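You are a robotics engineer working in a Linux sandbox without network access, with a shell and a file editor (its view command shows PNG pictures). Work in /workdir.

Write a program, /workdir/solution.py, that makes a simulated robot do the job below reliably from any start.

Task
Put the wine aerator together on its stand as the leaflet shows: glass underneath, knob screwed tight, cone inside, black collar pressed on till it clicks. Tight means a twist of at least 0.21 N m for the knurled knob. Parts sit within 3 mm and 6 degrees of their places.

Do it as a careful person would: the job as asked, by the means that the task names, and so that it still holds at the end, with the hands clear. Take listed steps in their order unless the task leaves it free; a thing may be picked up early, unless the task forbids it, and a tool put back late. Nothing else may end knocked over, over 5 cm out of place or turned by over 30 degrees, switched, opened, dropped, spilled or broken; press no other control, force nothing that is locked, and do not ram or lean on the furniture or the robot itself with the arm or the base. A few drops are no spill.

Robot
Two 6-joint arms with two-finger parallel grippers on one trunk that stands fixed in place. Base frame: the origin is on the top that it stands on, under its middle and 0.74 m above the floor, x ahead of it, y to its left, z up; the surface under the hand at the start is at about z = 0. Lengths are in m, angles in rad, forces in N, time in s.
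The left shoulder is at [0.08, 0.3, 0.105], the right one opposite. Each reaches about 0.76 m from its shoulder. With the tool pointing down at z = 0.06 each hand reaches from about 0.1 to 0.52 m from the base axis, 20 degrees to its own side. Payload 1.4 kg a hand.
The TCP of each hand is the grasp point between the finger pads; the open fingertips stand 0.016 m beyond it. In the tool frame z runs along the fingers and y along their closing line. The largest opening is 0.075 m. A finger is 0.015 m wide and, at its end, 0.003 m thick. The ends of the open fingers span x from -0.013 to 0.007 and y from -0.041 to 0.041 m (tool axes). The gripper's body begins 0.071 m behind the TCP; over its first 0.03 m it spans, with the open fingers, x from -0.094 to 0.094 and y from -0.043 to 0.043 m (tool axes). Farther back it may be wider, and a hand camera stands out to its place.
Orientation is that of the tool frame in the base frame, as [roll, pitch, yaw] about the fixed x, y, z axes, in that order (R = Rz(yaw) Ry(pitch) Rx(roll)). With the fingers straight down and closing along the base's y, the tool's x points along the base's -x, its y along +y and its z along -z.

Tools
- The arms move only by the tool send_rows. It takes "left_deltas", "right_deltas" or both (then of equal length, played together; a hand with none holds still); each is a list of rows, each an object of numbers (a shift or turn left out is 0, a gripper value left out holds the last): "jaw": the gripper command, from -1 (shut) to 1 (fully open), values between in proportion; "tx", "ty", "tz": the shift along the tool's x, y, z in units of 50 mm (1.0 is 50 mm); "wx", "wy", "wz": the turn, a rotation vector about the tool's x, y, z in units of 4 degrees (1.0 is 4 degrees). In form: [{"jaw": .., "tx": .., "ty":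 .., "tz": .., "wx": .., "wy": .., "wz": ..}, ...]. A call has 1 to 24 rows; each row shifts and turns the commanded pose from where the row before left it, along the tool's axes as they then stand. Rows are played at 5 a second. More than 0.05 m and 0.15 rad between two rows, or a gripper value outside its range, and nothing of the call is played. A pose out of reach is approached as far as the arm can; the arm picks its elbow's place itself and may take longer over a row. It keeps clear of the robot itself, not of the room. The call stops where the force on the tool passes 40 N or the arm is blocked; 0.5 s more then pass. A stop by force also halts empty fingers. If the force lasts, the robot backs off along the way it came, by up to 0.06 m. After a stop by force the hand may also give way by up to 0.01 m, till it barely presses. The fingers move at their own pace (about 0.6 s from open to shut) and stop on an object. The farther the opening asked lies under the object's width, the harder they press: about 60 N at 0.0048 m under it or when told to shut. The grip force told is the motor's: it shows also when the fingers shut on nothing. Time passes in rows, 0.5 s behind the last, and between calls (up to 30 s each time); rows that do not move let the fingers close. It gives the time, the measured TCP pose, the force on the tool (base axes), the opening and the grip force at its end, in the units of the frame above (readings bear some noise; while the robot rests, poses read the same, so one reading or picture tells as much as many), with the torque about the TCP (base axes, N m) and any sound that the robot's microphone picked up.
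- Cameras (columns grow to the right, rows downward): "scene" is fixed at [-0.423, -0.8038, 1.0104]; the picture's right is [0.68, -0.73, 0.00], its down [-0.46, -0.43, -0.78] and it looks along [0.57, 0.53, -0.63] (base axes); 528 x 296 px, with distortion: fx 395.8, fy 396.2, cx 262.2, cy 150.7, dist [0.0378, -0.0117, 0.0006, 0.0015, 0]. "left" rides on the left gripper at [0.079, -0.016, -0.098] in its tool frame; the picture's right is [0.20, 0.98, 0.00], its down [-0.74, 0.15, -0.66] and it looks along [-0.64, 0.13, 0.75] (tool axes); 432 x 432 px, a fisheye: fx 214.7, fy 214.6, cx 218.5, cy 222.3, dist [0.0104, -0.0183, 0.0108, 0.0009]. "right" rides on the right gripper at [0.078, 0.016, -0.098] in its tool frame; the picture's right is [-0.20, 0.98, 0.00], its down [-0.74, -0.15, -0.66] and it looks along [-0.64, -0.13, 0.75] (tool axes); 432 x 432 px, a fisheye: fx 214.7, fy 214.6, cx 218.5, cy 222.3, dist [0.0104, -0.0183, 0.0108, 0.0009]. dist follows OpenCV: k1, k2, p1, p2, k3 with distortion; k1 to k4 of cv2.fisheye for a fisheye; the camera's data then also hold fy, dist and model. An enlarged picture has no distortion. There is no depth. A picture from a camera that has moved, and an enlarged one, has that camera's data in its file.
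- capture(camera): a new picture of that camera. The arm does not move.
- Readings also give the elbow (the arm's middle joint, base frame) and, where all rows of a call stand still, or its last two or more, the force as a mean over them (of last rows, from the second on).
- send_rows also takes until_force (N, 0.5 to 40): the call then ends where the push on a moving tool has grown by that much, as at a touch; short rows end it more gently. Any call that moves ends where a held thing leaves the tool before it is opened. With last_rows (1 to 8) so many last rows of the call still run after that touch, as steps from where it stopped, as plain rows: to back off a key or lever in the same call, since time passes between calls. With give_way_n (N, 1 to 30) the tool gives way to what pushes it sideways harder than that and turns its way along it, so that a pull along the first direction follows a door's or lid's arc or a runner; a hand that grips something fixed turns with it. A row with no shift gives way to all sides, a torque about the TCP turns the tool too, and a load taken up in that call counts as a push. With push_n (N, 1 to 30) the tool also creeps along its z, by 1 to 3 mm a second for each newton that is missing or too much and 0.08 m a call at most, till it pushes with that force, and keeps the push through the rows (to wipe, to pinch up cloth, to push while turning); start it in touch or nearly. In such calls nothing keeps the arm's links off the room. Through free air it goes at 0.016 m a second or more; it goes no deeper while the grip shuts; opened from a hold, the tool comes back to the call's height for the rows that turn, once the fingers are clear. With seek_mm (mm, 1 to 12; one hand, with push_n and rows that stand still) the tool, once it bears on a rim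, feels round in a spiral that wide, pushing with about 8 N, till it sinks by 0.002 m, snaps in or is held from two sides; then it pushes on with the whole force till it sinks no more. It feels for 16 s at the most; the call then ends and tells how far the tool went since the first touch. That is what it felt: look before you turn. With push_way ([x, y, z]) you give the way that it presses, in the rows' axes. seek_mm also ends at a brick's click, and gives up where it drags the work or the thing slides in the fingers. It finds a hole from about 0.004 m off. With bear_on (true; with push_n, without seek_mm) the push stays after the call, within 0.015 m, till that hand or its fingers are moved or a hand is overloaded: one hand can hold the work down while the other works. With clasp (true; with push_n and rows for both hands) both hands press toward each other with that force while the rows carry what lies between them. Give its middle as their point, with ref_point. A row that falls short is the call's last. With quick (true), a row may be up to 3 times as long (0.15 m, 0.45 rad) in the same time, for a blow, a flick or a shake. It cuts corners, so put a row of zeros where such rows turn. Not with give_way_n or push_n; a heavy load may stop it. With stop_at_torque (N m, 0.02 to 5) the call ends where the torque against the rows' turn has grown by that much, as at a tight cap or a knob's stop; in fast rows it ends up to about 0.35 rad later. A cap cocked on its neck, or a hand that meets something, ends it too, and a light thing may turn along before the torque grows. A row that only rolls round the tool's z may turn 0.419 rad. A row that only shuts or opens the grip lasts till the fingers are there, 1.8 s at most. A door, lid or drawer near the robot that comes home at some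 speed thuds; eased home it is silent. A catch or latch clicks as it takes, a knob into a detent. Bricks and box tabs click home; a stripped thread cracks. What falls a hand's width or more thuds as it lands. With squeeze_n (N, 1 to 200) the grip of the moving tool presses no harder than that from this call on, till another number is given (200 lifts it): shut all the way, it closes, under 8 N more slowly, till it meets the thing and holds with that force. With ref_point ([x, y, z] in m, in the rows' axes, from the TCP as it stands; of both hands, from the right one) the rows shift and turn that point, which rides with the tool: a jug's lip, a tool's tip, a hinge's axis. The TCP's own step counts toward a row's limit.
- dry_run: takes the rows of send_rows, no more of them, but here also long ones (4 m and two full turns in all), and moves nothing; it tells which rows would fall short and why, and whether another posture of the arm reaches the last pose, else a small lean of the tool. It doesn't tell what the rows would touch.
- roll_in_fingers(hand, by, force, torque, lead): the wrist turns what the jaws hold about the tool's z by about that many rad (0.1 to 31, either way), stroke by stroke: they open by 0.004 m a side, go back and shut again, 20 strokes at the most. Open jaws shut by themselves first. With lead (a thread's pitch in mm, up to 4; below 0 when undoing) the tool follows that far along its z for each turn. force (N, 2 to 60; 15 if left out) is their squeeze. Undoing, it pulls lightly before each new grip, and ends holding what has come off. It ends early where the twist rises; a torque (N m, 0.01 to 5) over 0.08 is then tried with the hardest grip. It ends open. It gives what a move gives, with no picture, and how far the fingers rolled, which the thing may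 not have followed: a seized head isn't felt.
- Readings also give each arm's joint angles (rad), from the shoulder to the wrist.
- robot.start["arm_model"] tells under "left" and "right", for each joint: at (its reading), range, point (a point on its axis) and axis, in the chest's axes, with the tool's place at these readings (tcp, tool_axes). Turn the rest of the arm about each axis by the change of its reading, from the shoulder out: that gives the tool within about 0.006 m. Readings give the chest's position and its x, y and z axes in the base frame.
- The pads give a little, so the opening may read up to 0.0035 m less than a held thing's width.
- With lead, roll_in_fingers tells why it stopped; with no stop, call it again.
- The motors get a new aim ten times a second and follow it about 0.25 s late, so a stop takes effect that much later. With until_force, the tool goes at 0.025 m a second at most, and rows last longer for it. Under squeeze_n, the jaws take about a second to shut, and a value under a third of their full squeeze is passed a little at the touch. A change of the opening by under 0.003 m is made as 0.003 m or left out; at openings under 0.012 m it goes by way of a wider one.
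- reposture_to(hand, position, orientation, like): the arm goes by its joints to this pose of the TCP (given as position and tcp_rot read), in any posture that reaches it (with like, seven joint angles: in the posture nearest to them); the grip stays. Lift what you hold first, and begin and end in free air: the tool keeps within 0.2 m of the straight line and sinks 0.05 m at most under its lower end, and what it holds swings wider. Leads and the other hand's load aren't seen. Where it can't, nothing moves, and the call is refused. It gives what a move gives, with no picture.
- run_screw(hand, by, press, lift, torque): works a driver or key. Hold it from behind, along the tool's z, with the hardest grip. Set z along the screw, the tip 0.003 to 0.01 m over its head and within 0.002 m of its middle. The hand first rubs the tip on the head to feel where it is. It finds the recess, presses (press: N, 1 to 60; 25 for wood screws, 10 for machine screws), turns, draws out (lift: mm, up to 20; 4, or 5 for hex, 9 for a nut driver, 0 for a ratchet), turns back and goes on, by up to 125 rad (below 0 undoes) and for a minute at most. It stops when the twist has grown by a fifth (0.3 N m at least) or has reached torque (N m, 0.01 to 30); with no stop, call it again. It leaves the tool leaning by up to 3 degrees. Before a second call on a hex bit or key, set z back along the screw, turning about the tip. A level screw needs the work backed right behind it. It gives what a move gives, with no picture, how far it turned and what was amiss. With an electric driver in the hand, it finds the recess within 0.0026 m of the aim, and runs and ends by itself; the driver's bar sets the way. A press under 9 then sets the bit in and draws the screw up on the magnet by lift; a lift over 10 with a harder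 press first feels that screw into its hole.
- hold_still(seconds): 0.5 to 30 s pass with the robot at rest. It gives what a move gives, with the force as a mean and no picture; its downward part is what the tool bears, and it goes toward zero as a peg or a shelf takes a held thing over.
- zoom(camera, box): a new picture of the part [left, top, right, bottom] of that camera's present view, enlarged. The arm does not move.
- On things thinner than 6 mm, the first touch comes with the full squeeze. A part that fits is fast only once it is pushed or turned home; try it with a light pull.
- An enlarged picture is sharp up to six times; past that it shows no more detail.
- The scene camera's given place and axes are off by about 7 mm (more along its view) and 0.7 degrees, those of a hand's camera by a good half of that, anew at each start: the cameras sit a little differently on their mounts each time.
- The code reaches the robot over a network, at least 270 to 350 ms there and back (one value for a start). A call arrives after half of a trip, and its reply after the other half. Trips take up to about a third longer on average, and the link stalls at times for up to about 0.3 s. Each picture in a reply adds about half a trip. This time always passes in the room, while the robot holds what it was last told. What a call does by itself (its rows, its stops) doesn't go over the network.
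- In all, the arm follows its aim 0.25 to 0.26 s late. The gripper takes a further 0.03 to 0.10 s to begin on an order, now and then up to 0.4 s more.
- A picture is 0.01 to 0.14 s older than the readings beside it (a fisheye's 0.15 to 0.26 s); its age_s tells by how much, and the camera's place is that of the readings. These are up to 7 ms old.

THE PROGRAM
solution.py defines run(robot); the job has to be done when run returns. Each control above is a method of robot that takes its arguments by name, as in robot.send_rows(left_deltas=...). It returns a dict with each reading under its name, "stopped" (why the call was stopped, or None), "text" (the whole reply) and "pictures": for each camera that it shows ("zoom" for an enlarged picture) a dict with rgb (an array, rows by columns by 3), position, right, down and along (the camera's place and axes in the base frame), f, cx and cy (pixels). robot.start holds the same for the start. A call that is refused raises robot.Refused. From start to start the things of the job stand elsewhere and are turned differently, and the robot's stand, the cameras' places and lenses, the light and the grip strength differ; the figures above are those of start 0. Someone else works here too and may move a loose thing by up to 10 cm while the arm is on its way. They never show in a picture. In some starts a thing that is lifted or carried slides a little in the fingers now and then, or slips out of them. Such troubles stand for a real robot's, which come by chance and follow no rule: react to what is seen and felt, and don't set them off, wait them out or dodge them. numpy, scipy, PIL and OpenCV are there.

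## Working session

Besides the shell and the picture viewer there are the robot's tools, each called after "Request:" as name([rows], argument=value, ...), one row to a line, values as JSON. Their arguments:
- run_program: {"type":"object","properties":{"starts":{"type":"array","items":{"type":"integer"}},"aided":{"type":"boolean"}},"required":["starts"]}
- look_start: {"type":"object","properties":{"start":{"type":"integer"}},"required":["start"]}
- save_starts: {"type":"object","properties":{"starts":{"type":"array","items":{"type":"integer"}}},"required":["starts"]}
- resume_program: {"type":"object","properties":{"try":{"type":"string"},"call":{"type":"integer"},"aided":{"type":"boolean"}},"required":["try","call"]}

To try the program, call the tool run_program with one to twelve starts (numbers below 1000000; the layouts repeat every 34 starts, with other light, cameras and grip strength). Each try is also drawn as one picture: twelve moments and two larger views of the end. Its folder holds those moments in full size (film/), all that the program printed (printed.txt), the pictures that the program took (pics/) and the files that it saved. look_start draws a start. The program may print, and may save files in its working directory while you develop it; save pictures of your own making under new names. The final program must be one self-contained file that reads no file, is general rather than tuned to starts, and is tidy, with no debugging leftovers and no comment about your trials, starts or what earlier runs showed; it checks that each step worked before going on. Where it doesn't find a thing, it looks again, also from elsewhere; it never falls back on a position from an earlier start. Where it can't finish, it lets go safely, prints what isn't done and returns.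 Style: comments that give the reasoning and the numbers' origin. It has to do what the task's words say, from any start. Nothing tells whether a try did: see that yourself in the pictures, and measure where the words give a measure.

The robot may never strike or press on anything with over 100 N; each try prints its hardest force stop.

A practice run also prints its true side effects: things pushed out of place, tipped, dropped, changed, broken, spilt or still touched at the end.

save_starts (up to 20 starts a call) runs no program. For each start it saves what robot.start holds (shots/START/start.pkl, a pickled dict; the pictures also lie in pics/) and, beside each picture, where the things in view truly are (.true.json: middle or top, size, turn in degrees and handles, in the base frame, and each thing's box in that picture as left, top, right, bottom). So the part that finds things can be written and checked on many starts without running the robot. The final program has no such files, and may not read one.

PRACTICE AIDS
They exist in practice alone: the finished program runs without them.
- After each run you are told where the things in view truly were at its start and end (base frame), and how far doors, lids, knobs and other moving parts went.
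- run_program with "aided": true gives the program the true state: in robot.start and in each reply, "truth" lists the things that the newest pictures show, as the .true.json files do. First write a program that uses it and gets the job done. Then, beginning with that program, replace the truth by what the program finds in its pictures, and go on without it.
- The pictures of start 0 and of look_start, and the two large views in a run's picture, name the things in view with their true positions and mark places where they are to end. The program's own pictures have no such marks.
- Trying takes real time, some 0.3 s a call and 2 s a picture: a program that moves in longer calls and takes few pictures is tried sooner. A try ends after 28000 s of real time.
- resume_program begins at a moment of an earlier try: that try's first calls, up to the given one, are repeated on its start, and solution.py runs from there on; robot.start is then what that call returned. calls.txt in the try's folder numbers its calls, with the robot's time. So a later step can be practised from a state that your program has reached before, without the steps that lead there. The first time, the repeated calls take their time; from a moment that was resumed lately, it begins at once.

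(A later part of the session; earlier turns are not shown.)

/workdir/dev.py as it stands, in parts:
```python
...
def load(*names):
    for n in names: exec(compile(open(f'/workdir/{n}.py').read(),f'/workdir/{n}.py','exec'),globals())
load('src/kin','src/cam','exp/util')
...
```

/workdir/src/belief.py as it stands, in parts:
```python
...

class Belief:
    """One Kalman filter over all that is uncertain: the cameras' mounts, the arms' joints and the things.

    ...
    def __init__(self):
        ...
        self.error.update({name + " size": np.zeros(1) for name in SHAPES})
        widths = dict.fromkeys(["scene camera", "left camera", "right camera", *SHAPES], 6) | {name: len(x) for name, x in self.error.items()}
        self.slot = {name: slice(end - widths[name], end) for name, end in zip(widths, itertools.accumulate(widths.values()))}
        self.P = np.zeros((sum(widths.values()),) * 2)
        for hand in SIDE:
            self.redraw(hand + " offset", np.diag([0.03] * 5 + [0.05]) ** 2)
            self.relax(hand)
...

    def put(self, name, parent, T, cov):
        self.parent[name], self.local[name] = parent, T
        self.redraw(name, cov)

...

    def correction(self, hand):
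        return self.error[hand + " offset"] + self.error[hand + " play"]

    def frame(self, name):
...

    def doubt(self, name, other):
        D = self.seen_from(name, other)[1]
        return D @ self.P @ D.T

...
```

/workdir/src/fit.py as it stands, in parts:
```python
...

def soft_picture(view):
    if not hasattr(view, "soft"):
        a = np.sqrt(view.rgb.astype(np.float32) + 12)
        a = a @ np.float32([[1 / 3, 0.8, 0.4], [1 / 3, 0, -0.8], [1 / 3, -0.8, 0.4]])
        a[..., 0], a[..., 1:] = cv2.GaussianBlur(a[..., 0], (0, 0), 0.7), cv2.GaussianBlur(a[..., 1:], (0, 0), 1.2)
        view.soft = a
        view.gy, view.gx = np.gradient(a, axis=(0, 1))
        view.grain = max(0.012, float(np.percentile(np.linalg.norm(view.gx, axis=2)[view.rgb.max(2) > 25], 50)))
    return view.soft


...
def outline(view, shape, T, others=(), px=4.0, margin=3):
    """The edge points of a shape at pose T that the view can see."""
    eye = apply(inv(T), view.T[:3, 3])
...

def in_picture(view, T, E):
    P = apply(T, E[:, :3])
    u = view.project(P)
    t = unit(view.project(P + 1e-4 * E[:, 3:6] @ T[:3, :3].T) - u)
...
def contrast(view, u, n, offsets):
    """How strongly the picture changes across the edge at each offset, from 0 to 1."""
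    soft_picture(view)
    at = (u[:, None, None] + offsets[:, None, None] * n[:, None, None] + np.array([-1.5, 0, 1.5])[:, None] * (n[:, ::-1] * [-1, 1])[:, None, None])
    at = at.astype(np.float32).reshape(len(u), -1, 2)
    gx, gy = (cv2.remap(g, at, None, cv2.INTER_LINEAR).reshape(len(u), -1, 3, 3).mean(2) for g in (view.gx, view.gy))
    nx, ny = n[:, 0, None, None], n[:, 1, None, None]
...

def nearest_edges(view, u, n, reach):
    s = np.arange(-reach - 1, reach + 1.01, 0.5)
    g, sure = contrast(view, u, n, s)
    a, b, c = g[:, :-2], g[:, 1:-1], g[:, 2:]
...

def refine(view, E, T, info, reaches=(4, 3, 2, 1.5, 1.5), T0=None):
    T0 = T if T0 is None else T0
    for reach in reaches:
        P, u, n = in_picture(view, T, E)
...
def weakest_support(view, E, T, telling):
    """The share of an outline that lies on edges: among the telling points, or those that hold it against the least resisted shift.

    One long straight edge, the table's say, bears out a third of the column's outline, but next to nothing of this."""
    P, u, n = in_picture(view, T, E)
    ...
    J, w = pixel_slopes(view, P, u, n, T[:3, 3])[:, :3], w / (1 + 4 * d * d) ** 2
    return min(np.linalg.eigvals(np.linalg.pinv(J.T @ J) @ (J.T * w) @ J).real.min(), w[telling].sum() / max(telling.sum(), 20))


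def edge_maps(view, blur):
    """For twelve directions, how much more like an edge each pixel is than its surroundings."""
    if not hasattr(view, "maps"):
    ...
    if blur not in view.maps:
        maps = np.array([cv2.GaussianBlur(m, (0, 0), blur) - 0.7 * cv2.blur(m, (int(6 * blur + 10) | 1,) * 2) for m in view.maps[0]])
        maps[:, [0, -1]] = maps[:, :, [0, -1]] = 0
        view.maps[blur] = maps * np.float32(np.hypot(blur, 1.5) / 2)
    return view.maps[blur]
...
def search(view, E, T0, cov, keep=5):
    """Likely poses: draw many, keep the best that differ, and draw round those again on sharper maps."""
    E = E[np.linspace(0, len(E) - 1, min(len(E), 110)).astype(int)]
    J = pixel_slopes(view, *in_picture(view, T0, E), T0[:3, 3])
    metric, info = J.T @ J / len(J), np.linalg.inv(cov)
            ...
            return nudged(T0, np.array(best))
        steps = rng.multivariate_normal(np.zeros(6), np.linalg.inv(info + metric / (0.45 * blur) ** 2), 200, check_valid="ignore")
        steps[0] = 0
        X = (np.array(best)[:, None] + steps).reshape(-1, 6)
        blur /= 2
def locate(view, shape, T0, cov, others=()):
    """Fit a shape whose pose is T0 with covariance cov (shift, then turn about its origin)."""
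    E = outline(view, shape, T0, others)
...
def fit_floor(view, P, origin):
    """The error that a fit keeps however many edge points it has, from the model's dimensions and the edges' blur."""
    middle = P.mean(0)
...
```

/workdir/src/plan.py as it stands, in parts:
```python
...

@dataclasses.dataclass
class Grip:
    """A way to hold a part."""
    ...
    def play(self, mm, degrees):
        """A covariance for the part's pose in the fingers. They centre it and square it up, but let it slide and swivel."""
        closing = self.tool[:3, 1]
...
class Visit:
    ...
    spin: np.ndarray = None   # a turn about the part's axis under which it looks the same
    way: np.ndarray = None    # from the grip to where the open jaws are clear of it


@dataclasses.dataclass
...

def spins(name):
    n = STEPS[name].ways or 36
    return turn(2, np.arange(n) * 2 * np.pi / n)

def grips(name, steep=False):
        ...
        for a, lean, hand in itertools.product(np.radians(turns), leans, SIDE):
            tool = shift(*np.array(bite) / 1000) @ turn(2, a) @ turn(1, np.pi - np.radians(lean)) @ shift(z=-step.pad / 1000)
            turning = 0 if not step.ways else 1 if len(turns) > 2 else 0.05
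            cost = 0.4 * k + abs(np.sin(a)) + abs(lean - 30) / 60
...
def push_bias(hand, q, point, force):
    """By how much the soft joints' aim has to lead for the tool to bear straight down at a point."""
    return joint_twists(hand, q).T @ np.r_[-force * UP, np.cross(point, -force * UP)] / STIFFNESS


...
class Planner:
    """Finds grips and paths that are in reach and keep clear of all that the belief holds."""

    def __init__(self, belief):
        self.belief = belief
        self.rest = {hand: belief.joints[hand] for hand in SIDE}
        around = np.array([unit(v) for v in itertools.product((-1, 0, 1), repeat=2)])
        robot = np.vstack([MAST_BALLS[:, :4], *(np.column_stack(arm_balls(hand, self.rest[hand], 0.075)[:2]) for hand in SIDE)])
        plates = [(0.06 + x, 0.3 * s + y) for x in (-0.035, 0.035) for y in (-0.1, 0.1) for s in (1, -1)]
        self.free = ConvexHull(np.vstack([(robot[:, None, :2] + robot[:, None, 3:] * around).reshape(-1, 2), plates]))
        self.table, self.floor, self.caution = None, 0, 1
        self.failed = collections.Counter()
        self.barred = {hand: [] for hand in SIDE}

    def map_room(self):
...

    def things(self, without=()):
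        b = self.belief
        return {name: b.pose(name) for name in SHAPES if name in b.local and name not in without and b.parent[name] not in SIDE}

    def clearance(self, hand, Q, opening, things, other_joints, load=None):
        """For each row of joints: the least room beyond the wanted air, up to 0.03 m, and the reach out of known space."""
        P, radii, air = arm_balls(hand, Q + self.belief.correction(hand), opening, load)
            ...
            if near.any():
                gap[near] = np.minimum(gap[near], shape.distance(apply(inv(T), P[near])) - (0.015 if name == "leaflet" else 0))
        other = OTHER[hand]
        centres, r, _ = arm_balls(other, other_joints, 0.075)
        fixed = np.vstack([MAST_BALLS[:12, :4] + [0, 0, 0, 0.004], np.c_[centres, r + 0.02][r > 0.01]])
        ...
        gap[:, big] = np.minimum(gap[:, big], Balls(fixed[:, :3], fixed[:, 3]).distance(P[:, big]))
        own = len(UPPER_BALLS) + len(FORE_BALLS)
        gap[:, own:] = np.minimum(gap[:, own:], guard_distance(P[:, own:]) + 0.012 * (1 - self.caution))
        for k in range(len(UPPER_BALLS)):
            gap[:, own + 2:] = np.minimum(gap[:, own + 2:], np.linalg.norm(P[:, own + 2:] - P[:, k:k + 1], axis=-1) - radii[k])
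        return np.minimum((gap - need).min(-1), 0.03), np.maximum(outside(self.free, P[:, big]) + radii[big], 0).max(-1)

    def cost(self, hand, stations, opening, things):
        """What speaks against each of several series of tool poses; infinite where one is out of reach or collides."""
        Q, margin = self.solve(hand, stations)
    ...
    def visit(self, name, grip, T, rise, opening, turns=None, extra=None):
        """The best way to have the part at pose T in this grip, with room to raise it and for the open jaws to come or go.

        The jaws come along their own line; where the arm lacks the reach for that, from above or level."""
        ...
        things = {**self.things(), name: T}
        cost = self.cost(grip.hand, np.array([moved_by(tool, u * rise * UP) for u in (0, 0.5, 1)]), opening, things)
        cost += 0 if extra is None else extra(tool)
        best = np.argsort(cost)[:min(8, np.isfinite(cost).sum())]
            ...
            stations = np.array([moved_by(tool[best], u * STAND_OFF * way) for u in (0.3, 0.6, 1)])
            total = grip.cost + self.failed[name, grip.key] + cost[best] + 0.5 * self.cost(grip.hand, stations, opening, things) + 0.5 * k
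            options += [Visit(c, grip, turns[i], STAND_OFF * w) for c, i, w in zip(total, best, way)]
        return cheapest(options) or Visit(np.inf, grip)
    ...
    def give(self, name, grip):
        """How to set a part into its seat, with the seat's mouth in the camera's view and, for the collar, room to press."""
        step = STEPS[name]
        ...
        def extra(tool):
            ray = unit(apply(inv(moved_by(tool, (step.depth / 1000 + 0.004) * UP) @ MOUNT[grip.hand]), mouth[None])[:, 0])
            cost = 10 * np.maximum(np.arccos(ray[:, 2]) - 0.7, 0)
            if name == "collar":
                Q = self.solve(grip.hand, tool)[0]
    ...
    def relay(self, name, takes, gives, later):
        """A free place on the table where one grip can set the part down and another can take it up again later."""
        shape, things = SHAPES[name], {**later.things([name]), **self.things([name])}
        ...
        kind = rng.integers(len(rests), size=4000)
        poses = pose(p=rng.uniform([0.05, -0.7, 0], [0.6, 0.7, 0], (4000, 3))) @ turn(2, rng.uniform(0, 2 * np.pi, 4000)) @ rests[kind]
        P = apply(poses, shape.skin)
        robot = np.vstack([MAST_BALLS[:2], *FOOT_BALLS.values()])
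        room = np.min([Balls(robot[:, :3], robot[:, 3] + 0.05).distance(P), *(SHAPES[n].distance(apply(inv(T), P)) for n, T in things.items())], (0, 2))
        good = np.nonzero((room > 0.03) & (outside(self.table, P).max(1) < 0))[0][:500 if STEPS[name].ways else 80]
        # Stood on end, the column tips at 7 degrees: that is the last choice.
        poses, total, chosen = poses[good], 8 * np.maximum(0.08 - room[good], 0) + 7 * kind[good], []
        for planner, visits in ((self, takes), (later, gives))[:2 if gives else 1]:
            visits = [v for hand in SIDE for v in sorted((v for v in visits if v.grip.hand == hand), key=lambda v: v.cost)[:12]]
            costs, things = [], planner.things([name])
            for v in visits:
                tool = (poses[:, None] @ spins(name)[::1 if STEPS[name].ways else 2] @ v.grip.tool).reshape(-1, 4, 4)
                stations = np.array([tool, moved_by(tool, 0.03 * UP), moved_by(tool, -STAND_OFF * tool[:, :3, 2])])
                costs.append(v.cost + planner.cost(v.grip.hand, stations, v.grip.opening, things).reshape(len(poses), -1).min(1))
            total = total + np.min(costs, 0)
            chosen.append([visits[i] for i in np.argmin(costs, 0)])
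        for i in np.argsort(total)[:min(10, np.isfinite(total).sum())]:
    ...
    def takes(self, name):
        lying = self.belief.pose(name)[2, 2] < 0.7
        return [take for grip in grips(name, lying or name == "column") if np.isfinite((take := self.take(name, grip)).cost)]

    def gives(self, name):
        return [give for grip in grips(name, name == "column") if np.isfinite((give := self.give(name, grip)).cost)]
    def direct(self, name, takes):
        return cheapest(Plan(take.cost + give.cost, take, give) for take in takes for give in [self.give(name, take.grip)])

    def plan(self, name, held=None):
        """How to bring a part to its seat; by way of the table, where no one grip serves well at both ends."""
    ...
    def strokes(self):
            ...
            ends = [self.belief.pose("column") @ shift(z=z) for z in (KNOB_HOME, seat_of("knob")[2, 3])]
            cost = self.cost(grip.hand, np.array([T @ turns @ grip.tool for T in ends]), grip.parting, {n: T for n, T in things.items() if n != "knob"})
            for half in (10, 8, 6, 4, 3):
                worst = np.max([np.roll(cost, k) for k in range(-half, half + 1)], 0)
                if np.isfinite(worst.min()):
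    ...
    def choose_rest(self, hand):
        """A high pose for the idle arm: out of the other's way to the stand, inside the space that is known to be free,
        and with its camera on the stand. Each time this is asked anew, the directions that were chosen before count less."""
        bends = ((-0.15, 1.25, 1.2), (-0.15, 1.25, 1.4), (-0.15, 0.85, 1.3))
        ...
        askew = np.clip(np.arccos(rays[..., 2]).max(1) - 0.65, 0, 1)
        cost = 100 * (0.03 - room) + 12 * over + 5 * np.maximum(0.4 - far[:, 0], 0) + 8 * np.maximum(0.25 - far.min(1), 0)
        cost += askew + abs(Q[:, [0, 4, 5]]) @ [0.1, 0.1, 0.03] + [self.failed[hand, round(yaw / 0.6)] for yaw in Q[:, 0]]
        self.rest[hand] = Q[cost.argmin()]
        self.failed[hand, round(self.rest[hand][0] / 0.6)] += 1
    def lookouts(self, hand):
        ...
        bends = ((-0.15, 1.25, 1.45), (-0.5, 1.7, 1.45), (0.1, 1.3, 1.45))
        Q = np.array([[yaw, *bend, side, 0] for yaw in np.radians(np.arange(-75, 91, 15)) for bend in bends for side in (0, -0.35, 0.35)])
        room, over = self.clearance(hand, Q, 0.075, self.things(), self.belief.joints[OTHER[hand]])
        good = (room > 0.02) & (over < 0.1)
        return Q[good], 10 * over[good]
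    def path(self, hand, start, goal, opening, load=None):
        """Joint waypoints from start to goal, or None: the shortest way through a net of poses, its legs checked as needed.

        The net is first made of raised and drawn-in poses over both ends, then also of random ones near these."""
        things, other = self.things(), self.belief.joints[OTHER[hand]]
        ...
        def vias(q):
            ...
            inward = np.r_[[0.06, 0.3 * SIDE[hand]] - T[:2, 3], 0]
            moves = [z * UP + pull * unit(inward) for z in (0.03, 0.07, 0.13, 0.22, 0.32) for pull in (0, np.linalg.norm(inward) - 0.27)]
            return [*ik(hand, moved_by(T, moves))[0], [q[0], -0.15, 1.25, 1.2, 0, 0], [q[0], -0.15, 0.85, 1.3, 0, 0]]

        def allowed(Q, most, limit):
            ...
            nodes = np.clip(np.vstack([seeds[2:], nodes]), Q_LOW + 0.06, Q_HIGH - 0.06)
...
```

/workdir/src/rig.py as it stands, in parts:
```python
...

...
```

```bash
cd /workdir && cat > tmp/t2.py <<'E'
import sys; sys.path.insert(0,'/workdir')
from ed import sub
p='src/fit.py'
sub(p,'''def soft_picture(view):
    if not hasattr(view, "soft"):
''','''
def soft_picture(view):
    """Give a view its gradients of brightness and colour, and the size of its grain.

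    Under the square root the grain is about the same in light and shade. Colour is noisier, so it is blurred more."""
    if not hasattr(view, "grain"):
''')
sub(p,'''        view.soft = a
''','')
sub(p,'''    return view.soft
''','')
sub(p,'''    """The edge points of a shape at pose T that the view can see."""''','''    """The edge points of a shape at pose T that the view can see past the others, about px pixels apart."""''')
sub(p,'''def in_picture(view, T, E):
''','''def in_picture(view, T, E):
    """Edge points in the room, their pixels, and the edges' normals in the picture."""
''')
sub(p,'''    """How strongly the picture changes across the edge at each offset, from 0 to 1."""
''','''    """How strongly the picture changes across the edge at each offset, and how sure an edge that is, from 0 to 1.

    A sure edge changes more across than along, and by over three times the grain."""
''')
sub(p,'''    at = (u[:, None, None] + offsets[:, None, None] * n[:, None, None] + np.array([-1.5, 0, 1.5])[:, None] * (n[:, ::-1] * [-1, 1])[:, None, None])
''','''    at = (u[:, None, None] + offsets[:, None, None] * n[:, None, None]
          + np.array([-1.5, 0, 1.5])[:, None] * (n[:, ::-1] * [-1, 1])[:, None, None])
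''')
sub(p,'''def nearest_edges(view, u, n, reach):
''','''def nearest_edges(view, u, n, reach):
    """For each point, how far off the likeliest edge within reach is, to a part of a pixel, and how sure it is."""
''')
sub(p,'''def refine(view, E, T, info, reaches=(4, 3, 2, 1.5, 1.5), T0=None):
    T0 = T if T0 is None else T0
''','''def refine(view, E, T, info, reaches, T0):
    """Pull an outline onto the edges within ever shorter reach, against a prior at T0 with the information info.

    Gives the pose, the picture's information on it, and the fit's quality: the share of the outline that lies on
    sure edges. Stray edges count less the farther off they are. Neighbours err alike, so a point counts as 2 pixels."""
''')
sub(p,'''    """The share of an outline that lies on edges: among the telling points, or those that hold it against the least resisted shift.

    One long straight edge, the table's say, bears out a third of the column's outline, but next to nothing of this."""''','''    """The share of an outline that lies on edges: among the telling points, or in the direction where it is least.

    One long straight edge, the table's say, bears out a third of the column's outline, but next to nothing of this."""''')
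sub(p,'''    return min(np.linalg.eigvals(np.linalg.pinv(J.T @ J) @ (J.T * w) @ J).real.min(), w[telling].sum() / max(telling.sum(), 20))
''','''    return min(np.linalg.eigvals(np.linalg.pinv(J.T @ J) @ (J.T * w) @ J).real.min(),
               w[telling].sum() / max(telling.sum(), 20))
''')
sub(p,'''    """For twelve directions, how much more like an edge each pixel is than its surroundings."""''','''    """For twelve directions, how much more like an edge each pixel is than its surroundings; so clutter earns nothing."""''')
sub(p,"how much more like an edge each pixel is than its surroundings; so clutter earns nothing.","how much more like an edge each pixel is than those round it, so clutter earns little.")
sub(p,'''        maps = np.array([cv2.GaussianBlur(m, (0, 0), blur) - 0.7 * cv2.blur(m, (int(6 * blur + 10) | 1,) * 2) for m in view.maps[0]])
''','''        maps = np.array([cv2.GaussianBlur(m, (0, 0), blur) - 0.7 * cv2.blur(m, (int(6 * blur + 10) | 1,) * 2)
                         for m in view.maps[0]])
''')
sub(p,'''    """Likely poses: draw many, keep the best that differ, and draw round those again on sharper maps."""''','''    """Likely poses: draw many, keep the best that differ, and draw round those again on sharper maps.

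    The first blur and the number of draws grow with the doubt, as it shows in pixels."""''')
sub(p,'''        steps = rng.multivariate_normal(np.zeros(6), np.linalg.inv(info + metric / (0.45 * blur) ** 2), 200, check_valid="ignore")
''','''        steps = rng.multivariate_normal(np.zeros(6), np.linalg.inv(info + metric / (0.45 * blur) ** 2), 200,
                                        check_valid="ignore")
''')
sub(p,'''    """Fit a shape whose pose is T0 with covariance cov (shift, then turn about its origin)."""''','''    """Fit a shape whose pose is T0 with covariance cov (shift, then turn about its origin). Gives what refine gives."""''')
sub(p,"(shift, then turn about its origin). Gives what refine gives.","(shift, then turn about its origin); gives what refine does.")
sub(p,'''    """The error that a fit keeps however many edge points it has, from the model's dimensions and the edges' blur."""''','''    """The error that a fit keeps however many edge points it has: 0.12 mm for the model and a quarter of a pixel.

    Turns and distance are judged by the outline's size, so they suffer the more the smaller it is."""''')

p='src/belief.py'
sub(p,'''class Belief:
''','''PLAY = 0.002    # rad: a joint's backlash, which is about a millimetre at the tool
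DRIFT = 0.004   # rad: how much a joint's offset changes, by sag, while the arm turns by a radian
SIZE = 0.008    # how far a model's size may be off: 0.4 mm in 50


class Belief:
''')
sub(p,'''        widths = dict.fromkeys(["scene camera", "left camera", "right camera", *SHAPES], 6) | {name: len(x) for name, x in self.error.items()}
        self.slot = {name: slice(end - widths[name], end) for name, end in zip(widths, itertools.accumulate(widths.values()))}
''','''        widths = (dict.fromkeys(["scene camera", "left camera", "right camera", *SHAPES], 6)
                  | {name: len(x) for name, x in self.error.items()})
        self.slot = {name: slice(end - widths[name], end)
                     for name, end in zip(widths, itertools.accumulate(widths.values()))}
''')
sub(p,'''            self.redraw(hand + " offset", np''','''            # Offsets of 1.7 degrees a joint, 3 in the roll, add up to the 2 to 6 that the tool is said to be off.
            self.redraw(hand + " offset", np''')
sub(p,'''    def put(self, name, parent, T, cov):
''','''    def put(self, name, parent, T, cov):
        """Place a frame anew; the covariance is in its own axes."""
''')
sub(p,'''    def correction(self, hand):
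''','''    def correction(self, hand):
        """What has to be added to an arm's joint readings to give its true angles."""
''')
sub(p,'''    def doubt(self, name, other):
''','''    def doubt(self, name, other):
        """The covariance of one frame's pose against another."""
''')

p='src/plan.py'
sub(p,'''@dataclasses.dataclass
class Grip:''','''STAND_OFF = 0.075   # from here the open jaws come in, with the whole part in the camera's view
HOVER = 0.018       # over a seat's mouth, this is more than the arm errs before it has looked


@dataclasses.dataclass
class Grip:''')
sub(p,'''        """A covariance for the part's pose in the fingers. They centre it and square it up, but let it slide and swivel."""''','''        """A covariance for the part's pose in the fingers. They centre it and square it, but let it slide and swivel."""''')
sub(p,"They centre it and square it, but let it slide and swivel.","They centre and square it, but let it slide and swivel.")
sub(p,'''def spins(name):
''','''def spins(name):
    """The turns about its axis under which a part looks the same; for a round one, every 10 degrees."""
''')
sub(p,'''            tool = shift(*np.array(bite) / 1000) @ turn(2, a) @ turn(1, np.pi - np.radians(lean)) @ shift(z=-step.pad / 1000)
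''','''            tool = (shift(*np.array(bite) / 1000) @ turn(2, a) @ turn(1, np.pi - np.radians(lean))
                    @ shift(z=-step.pad / 1000))
''')
sub(p,'''    """By how much the soft joints' aim has to lead for the tool to bear straight down at a point."""''','''    """By how much the soft joints' aim has to lead for the tool to bear straight down at a point.

    push_n presses along the leaning tool, and a few newtons sideways at the top would walk the stand away."""''')
sub(p,'''    """Finds grips and paths that are in reach and keep clear of all that the belief holds."""
''','''    """Finds grips and paths that are in reach and keep clear of all that the belief holds.

    The costs only rank the choices. A unit is about what is lost by 60 degrees of lean, by coming within 0.05 rad
    of a joint's limit, or by reaching 0.08 m out of the space that is known to be free."""
''')
sub(p,'''        robot = np.vstack([MAST_BALLS[:, :4], *(np.column_stack(arm_balls(hand, self.rest[hand], 0.075)[:2]) for hand in SIDE)])
''','''        robot = np.vstack([MAST_BALLS[:, :4],
                           *(np.column_stack(arm_balls(hand, self.rest[hand], 0.075)[:2]) for hand in SIDE)])
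''')
sub(p,'''        self.free = ConvexHull(np.vstack([(robot[:, None, :2] + robot[:, None, 3:] * around).reshape(-1, 2), plates]))
        self.table, self.floor, self.caution = None, 0, 1
        self.failed = collections.Counter()
        self.barred = {hand: [] for hand in SIDE}
''','''        # Seen from above: where there is no wall, and where there is table.
        self.free = ConvexHull(np.vstack([(robot[:, None, :2] + robot[:, None, 3:] * around).reshape(-1, 2), plates]))
        self.table = None
        self.floor = 0                              # the height that the arms keep above
        self.caution = 1                            # the share of the wanted air that is insisted on
        self.failed = collections.Counter()         # what speaks against choices that have led to trouble
        self.barred = {hand: [] for hand in SIDE}   # postures in which an arm was held back
''')
sub(p,'''    def things(self, without=()):
        b = self.belief
        return {name: b.pose(name) for name in SHAPES if name in b.local and name not in without and b.parent[name] not in SIDE}
''','''    def things(self, without=()):
        """The poses of all known things that are not in a hand."""
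        b = self.belief
        return {name: b.pose(name) for name in SHAPES
                if name in b.local and name not in without and b.parent[name] not in SIDE}
''')
sub(p,'''        """For each row of joints: the least room beyond the wanted air, up to 0.03 m, and the reach out of known space."""''','''        """For each row of joints: the least room beyond the wanted air, up to 0.03, and the reach out of known space.

        The leaflet and the other arm are known less well than the parts, and are given 15 and 20 mm more."""''')
sub(p,'''                gap[near] = np.minimum(gap[near], shape.distance(apply(inv(T), P[near])) - (0.015 if name == "leaflet" else 0))
''','''                gap[near] = np.minimum(gap[near], shape.distance(apply(inv(T), P[near]))
                                       - (0.015 if name == "leaflet" else 0))
''')
sub(p,'''        own = len(UPPER_BALLS) + len(FORE_BALLS)
''','''        # The wrist and the hand can also meet the robot's feet and their own upper arm.
        own = len(UPPER_BALLS) + len(FORE_BALLS)
''')
sub(p,'''            gap[:, own + 2:] = np.minimum(gap[:, own + 2:], np.linalg.norm(P[:, own + 2:] - P[:, k:k + 1], axis=-1) - radii[k])
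        return np.minimum((gap - need).min(-1), 0.03), np.maximum(outside(self.free, P[:, big]) + radii[big], 0).max(-1)
''','''            gap[:, own + 2:] = np.minimum(gap[:, own + 2:],
                                          np.linalg.norm(P[:, own + 2:] - P[:, k:k + 1], axis=-1) - radii[k])
        return np.minimum((gap - need).min(-1), 0.03), np.maximum(outside(self.free, P[:, big]) + radii[big], 0).max(-1)
''')
sub(p,'''        """What speaks against each of several series of tool poses; infinite where one is out of reach or collides."""''','''        """What speaks against each of several series of tool poses; infinite where one is out of reach or collides."""''')
sub(p,'''        """The best way to have the part at pose T in this grip, with room to raise it and for the open jaws to come or go.
''','''        """The best way to have a part at pose T in this grip, with room to raise it and for the jaws to come or go.
''')
sub(p,'''        cost = self.cost(grip.hand, np.array([moved_by(tool, u * rise * UP) for u in (0, 0.5, 1)]), opening, things)
''','''        cost = self.cost(grip.hand, np.array([moved_by(tool, u * rise * UP) for u in (0, 0.5, 1)]), opening, things)
''')
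sub(p,'''            total = grip.cost + self.failed[name, grip.key] + cost[best] + 0.5 * self.cost(grip.hand, stations, opening, things) + 0.5 * k
''','''            total = (grip.cost + self.failed[name, grip.key] + cost[best]
                     + 0.5 * self.cost(grip.hand, stations, opening, things) + 0.5 * k)
''')
sub(p,'''        """How to set a part into its seat, with the seat's mouth in the camera's view and, for the collar, room to press."""''','''        """How to set a part into its seat. Its mouth is to lie within 0.7 rad of the camera's axis, where pictures
        can be enlarged; for the collar, the joints need room for the lead that presses it."""''')
sub(p,'''            ray = unit(apply(inv(moved_by(tool, (step.depth / 1000 + 0.004) * UP) @ MOUNT[grip.hand]), mouth[None])[:, 0])
''','''            ray = unit(apply(inv(moved_by(tool, (step.depth / 1000 + 0.004) * UP) @ MOUNT[grip.hand]),
                             mouth[None])[:, 0])
''')
sub(p,'''        """A free place on the table where one grip can set the part down and another can take it up again later."""''','''        """A free spot on the table where one grip can set the part down and another can take it up again.

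        Spots are drawn at random, 0.03 m or more from all else. The planner `later` knows the room as it will be."""''')
sub(p,'''        poses = pose(p=rng.uniform([0.05, -0.7, 0], [0.6, 0.7, 0], (4000, 3))) @ turn(2, rng.uniform(0, 2 * np.pi, 4000)) @ rests[kind]
''','''        poses = (pose(p=rng.uniform([0.05, -0.7, 0], [0.6, 0.7, 0], (4000, 3)))
                 @ turn(2, rng.uniform(0, 2 * np.pi, 4000)) @ rests[kind])
''')
sub(p,'''        room = np.min([Balls(robot[:, :3], robot[:, 3] + 0.05).distance(P), *(SHAPES[n].distance(apply(inv(T), P)) for n, T in things.items())], (0, 2))
''','''        room = np.min([Balls(robot[:, :3], robot[:, 3] + 0.05).distance(P),
                       *(SHAPES[n].distance(apply(inv(T), P)) for n, T in things.items())], (0, 2))
''')
sub(p,'''            visits = [v for hand in SIDE for v in sorted((v for v in visits if v.grip.hand == hand), key=lambda v: v.cost)[:12]]
''','''            visits = [v for hand in SIDE
                      for v in sorted((v for v in visits if v.grip.hand == hand), key=lambda v: v.cost)[:12]]
''')
sub(p,'''                costs.append(v.cost + planner.cost(v.grip.hand, stations, v.grip.opening, things).reshape(len(poses), -1).min(1))
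''','''                costs.append(v.cost + planner.cost(v.grip.hand, stations, v.grip.opening, things)
                             .reshape(len(poses), -1).min(1))
''')
sub(p,'''        return [take for grip in grips(name, lying or name == "column") if np.isfinite((take := self.take(name, grip)).cost)]
''','''        return [take for grip in grips(name, lying or name == "column")
                if np.isfinite((take := self.take(name, grip)).cost)]
''')
sub(p,'''        return cheapest(Plan(take.cost + give.cost, take, give) for take in takes for give in [self.give(name, take.grip)])
''','''        return cheapest(Plan(take.cost + give.cost, take, give)
                        for take in takes for give in [self.give(name, take.grip)])
''')
sub(p,'''            cost = self.cost(grip.hand, np.array([T @ turns @ grip.tool for T in ends]), grip.parting, {n: T for n, T in things.items() if n != "knob"})
''','''            cost = self.cost(grip.hand, np.array([T @ turns @ grip.tool for T in ends]), grip.parting,
                             {n: T for n, T in things.items() if n != "knob"})
''')
sub(p,'''    way: np.ndarray = None    # from the grip to where the open jaws are clear of it
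''','''    way: np.ndarray = None    # from the grip to where the open jaws are clear of it
    half: float = 0           # on the knob: how far the hand can turn either way from here
''')
sub(p,'''        """A high pose for the idle arm: out of the other's way to the stand, inside the space that is known to be free,
        and with its camera on the stand. Each time this is asked anew, the directions that were chosen before count less."""''','''        """A high pose for the idle arm: out of the other's way to the stand, inside the space that is known to be
        free, and with its camera on the stand. When this is asked anew, the directions chosen before count less."""''')
sub(p,'''        cost = 100 * (0.03 - room) + 12 * over + 5 * np.maximum(0.4 - far[:, 0], 0) + 8 * np.maximum(0.25 - far.min(1), 0)
        cost += askew + abs(Q[:, [0, 4, 5]]) @ [0.1, 0.1, 0.03] + [self.failed[hand, round(yaw / 0.6)] for yaw in Q[:, 0]]
''','''        cost = (100 * (0.03 - room) + 12 * over
                + 5 * np.maximum(0.4 - far[:, 0], 0) + 8 * np.maximum(0.25 - far.min(1), 0))
        cost += (askew + abs(Q[:, [0, 4, 5]]) @ [0.1, 0.1, 0.03]
                 + [self.failed[hand, round(yaw / 0.6)] for yaw in Q[:, 0]])
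''')
sub(p,'''        Q = np.array([[yaw, *bend, side, 0] for yaw in np.radians(np.arange(-75, 91, 15)) for bend in bends for side in (0, -0.35, 0.35)])
''','''        Q = np.array([[yaw, *bend, side, 0] for yaw in np.radians(np.arange(-75, 91, 15)) for bend in bends
                      for side in (0, -0.35, 0.35)])
''')
sub(p,'''        """Joint waypoints from start to goal, or None: the shortest way through a net of poses, its legs checked as needed.

        The net is first made of raised and drawn-in poses over both ends, then also of random ones near these."""''','''        """Joint waypoints from start to goal, or None: the shortest way through a net, its legs checked as needed.

        The net is first made of raised and drawn-in poses over both ends, then also of random ones near these. Each
        round asks for less room and allows more reach out of known space."""''')
sub(p,'''            moves = [z * UP + pull * unit(inward) for z in (0.03, 0.07, 0.13, 0.22, 0.32) for pull in (0, np.linalg.norm(inward) - 0.27)]
''','''            moves = [z * UP + pull * unit(inward)
                     for z in (0.03, 0.07, 0.13, 0.22, 0.32) for pull in (0, np.linalg.norm(inward) - 0.27)]
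''')
sub(p,'''            nodes = seeds[rng.integers(len(seeds), size=extra)] + rng.normal(size=(extra, 6)) * rng.uniform(0.05, 0.4, (extra, 1))
''','''            nodes = (seeds[rng.integers(len(seeds), size=extra)]
                     + rng.normal(size=(extra, 6)) * rng.uniform(0.05, 0.4, (extra, 1)))
''')
sub(p,'''                if allowed(np.linspace(nodes[i], nodes[j], 2 + int(abs(nodes[i] - nodes[j]).max() / 0.04)), most, limit).all():
''','''                if allowed(np.linspace(nodes[i], nodes[j], 2 + int(abs(nodes[i] - nodes[j]).max() / 0.04)),
                           most, limit).all():
''')

p='src/rig.py'
sub(p,'''class Trouble(Exception):''','''# Of a rightly placed outline only 0.3 to 0.6 lies on sure edges, as steel and clear parts have faint ones; of a wrong
# one, by chance, about 0.1.
GOOD_FIT, SURE_FIT = 0.17, 0.3


class Trouble(Exception):''')
sub(p,'''        self.robot, self.belief, self.opening, self.grip, self.heard = robot, Belief(), {}, {}, ""
        self.read(robot.start)
        self.planner = Planner(self.belief)
        self.aim = {hand: read_pose(robot.start, hand) for hand in SIDE}
''','''        self.robot, self.belief, self.opening, self.grip, self.heard = robot, Belief(), {}, {}, ""
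        self.read(robot.start)
        self.planner = Planner(self.belief)
        # Rows count from the commanded pose, which no reading gives, so it is kept here.
        self.aim = {hand: read_pose(robot.start, hand) for hand in SIDE}
''')
sub(p,'''        T = self.lens["scene"].T
''','''        # The task gives the scene camera's error as 7 mm, more along its view, and 0.7 degrees; a hand's is half that.
        T = self.lens["scene"].T
''')
sub(p,'''    def read(self, reply):
''','''    def read(self, reply):
        """Take in a reply's readings. The tool's pose has more digits than the joints, so they are reckoned from it."""
''')
sub(p,'''    def call(self, control, **arguments):
''','''    def call(self, control, **arguments):
        """Use one of the robot's controls, and keep what its microphone heard."""
''')
sub(p,'''            # The robot's own guard holds a row back without stopping the call. A few millimetres of tremble don't matter.
''','''            # The robot's own guard holds a row back without stopping the call. The tremble's few mm don't matter.
''')
sub(p,'''        """Joint waypoints with a tremble that lifts the joints' friction, dying away at the last one."""''','''        """Joint waypoints with a tremble that lifts the joints' friction, dying away at the last one.

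        A joint sticks anywhere within its band, which is its friction over its stiffness; the shoulder's grows with
        the load. Swung to and fro by ever less, it comes to rest in the middle. The elbow swings against the shoulder,
        so that the tool hardly moves."""''')
sub(p,'''        """At rest in free air the tool hangs where its command puts it, so the reading tells the command's sag."""''','''        """At rest in free air the tool hangs where its command puts it, so the reading tells the command's sag.

        Under 2 mm, the difference is as likely what is left of the friction, and is only taken in part."""''')
sub(p,'''        """Go straight to a true tool pose, to about half a millimetre."""''','''        """Go straight to a true tool pose, to about half a millimetre. Free: nothing is touched there."""''')
sub(p,'''        """Go round everything to these joint readings."""''','''        """Go round everything to these joint readings, at about 0.11 m/s, and slowing at each corner."""''')
sub(p,'''        """Fit a thing in a picture. Gives how good the fit is (None: out of sight) and what the belief could learn from it."""''','''        """Fit a thing in a picture. Gives the quality (None: out of sight), what could be learnt, and the pose.

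        A fit counts for nothing if it is farther from the belief than chi-square 30, one in 25000 for six numbers."""''')
sub(p,'''        floor = fit_floor(''','''        # The glass bends what shows through it, and the leaflet's board is only roughly modelled.
        floor = fit_floor(''')
sub(p,'''        """Learn from a thing's fit if that is good. With roam, a fit in doubt has to stand against the best one nearby."""''','''        """Learn from a thing's fit if that is good, and tell whether it is (None: out of sight).

        With roam, a fit in doubt gives way to one that is a quarter better, as far off as the thing may have shifted."""''')
sub(p,"to one that is a quarter better, as far off as the thing may have shifted.","to one a quarter better, as far off as the thing may have shifted.")
sub(p,'''    def note(self, *a):
        pass

''','')
sub(p,'''
    def say(self, *a):
        pass
''','')
sub(p,'''        """Measure things in one picture of the points P, or of the first thing as a whole."""''','''        """Measure things in one picture of the points P, or of the first thing as a whole, with room for the doubt."""''')
sub(p,'''        """Measure things with the two cameras that don't ride on this hand: they see what it can only judge by size."""''','''        """Measure things with the two other cameras: they see the depth that this hand's can only judge by size."""''')

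p='src/spot.py'
s=open(p).read(); i=s.index("# How each thing's pixels"); j=s.index('# Turned end for end')
open(p,'w').write(s[:i]+'''# How each thing's pixels differ from the bare table's: least and most log brightness, log red and log blue. The ranges
# are taken wide from pictures of the things, as they only say where the edges are worth a look.
STEEL = ((-1.2, -0.2, -0.04), (1.2, 0.03, 0.4))
COLOURS = {
    "leaflet": ((-0.35, -0.16, 0.04), (1.2, 0.0, 0.35)),
    "base": ((-1.9, -0.15, 0.0), (-0.3, 0.03, 0.35)),
    "body": ((-4, 0.38, -0.3), (0.2, 2.5, 1.2)),
    "arm": ((-2.0, 0.11, -0.38), (0.0, 0.38, 0.12)),
    "knob": ((-1.2, 0.08, -1.4), (0.6, 0.34, -0.36)),
    "collar": ((-4, -0.15, -0.2), (-0.7, 0.12, 0.3)),
    "column": STEEL,
    "dish": STEEL,
    "sieve": STEEL,
    "cone": ((-0.6, -0.2, -0.04), (1.2, 0.03, 0.3)),
    "glass": ((-0.6, -0.035, -0.05), (0.1, 0.035, 0.05)),
}
'''+s[j:])
sub(p,'''    """Points of the table's plane on which a thing of the job can stand: round the front of the robot, a little beyond its reach."""''','''    """Points of the table's plane where a thing of the job can stand: to a little beyond the arms' reach of 0.76 m."""''')
sub(p,'''    """For each pixel the logarithms of its brightness, of its red and of its blue, each against the bare table's there."""''','''    """For each pixel the logarithms of its brightness, its red and its blue, each against the bare table's there.

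    So the light and the camera's cast drop out. Most of what shows just in front of the robot is bare table."""''')
sub(p,'''def search_step(name):
''','''def search_step(name):
    """A ninth of a thing's mean size: on a grid this fine, its blurred outline can't be missed."""
''')
sub(p,'''    """The likeliest poses of a thing on the wanted spots: first by how much of it has its colours, then also by its edges."""''','''    """Up to three likely poses of a thing on the wanted spots: first by its colours, then also by its edges.

    Half of what shows of it must have its colours. The leaflet must also turn its face to the camera."""''')
sub(p,'''    score *= shape.distance(apply(inv(poses), [(0, 0, 0.01), (0.06, 0.3, 0.01), (0.06, -0.3, 0.01)])).min(1) > 0.02
''','''    # Nothing stands where the robot's mast and feet do.
    score *= shape.distance(apply(inv(poses), [(0, 0, 0.01), (0.06, 0.3, 0.01), (0.06, -0.3, 0.01)])).min(1) > 0.02
    # Poses that show the camera about the same side share one outline.
''')
sub(p,'''        if score[i] > least and len(best) < 3 and bareness(view, free, tint, like, name, poses[i]) > 2.2 * strictness - 1.62:
''','''        # At full strictness 58 % of the table round it must be bare, and less with each look that finds nothing.
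        if (score[i] > least and len(best) < 3
                and bareness(view, free, tint, like, name, poses[i]) > 2.2 * strictness - 1.62):
''')
sub(p,'''    """What else a sighting could be: the column end for end, the dish for the sieve, a fallen part the other way up."""''','''    """What else a sighting could be: a long thing end for end, the dish for the sieve, a fallen part upside down."""''')
sub(p,'''    flipped = [(name, pose(p=p) @ turn(2, np.pi) @ pose(p=-p) @ T) for p in pivots if turnable(name, T) and name != "leaflet"]
''','''    flipped = [(name, pose(p=p) @ turn(2, np.pi) @ pose(p=-p) @ T)
               for p in pivots if turnable(name, T) and name != "leaflet"]
''')
sub(p,'''    return flipped + [(kind, moved_by(rest, pivots[0] * [1, 1, 0])) for kind in kinds for rest in RESTS[kind][:3 if tumbled else 1]
''','''    return flipped + [(kind, moved_by(rest, pivots[0] * [1, 1, 0]))
                      for kind in kinds for rest in RESTS[kind][:3 if tumbled else 1]
''')
E
python tmp/t2.py; awk 'length>120{print FILENAME":"FNR": "$0}' src/{kin,cam,shape,parts,spec,body,fit,belief,plan,rig,spot}.py; grep -n "refine(\|\.soft\b" src/*.py *.py | cut -c1-120 | head -20
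```

```text
src/rig.py:103:         self.aim[hand] = nudge(self.aim[hand], d * (0.4 if np.linalg.norm(d[:3]) < 0.002 else 0.8), self.aim[hand][:3, 3])
src/spot.py:61:     a = np.log(cv2.GaussianBlur(view.rgb, (0, 0), 0.6) + np.float32(6)) @ np.float32([[0, 1, 0], [1, -1, -1], [0, 0, 1]])
src/fit.py:79:def refine(view, E, T, info, reaches, T0):
src/fit.py:177:    fits = [refine(view, E, T, info, (4, 3, 2, 1.5), T0) for T in (T0, *search(view, E, T0, cov))]
src/fit.py:182:    return refine(view, E, T, info, (3, 2, 1.5, 1.5), T0)
solution.py:493:        view.soft = a
solution.py:496:    return view.soft
solution.py:558:def refine(view, E, T, info, reaches=(4, 3, 2, 1.5, 1.5), T0=None):
solution.py:652:    fits = [refine(view, E, T, info, (4, 3, 2, 1.5), T0) for T in (T0, *search(view, E, T0, cov))]
solution.py:657:    return refine(view, E, T, info, (3, 2, 1.5, 1.5), T0)
```

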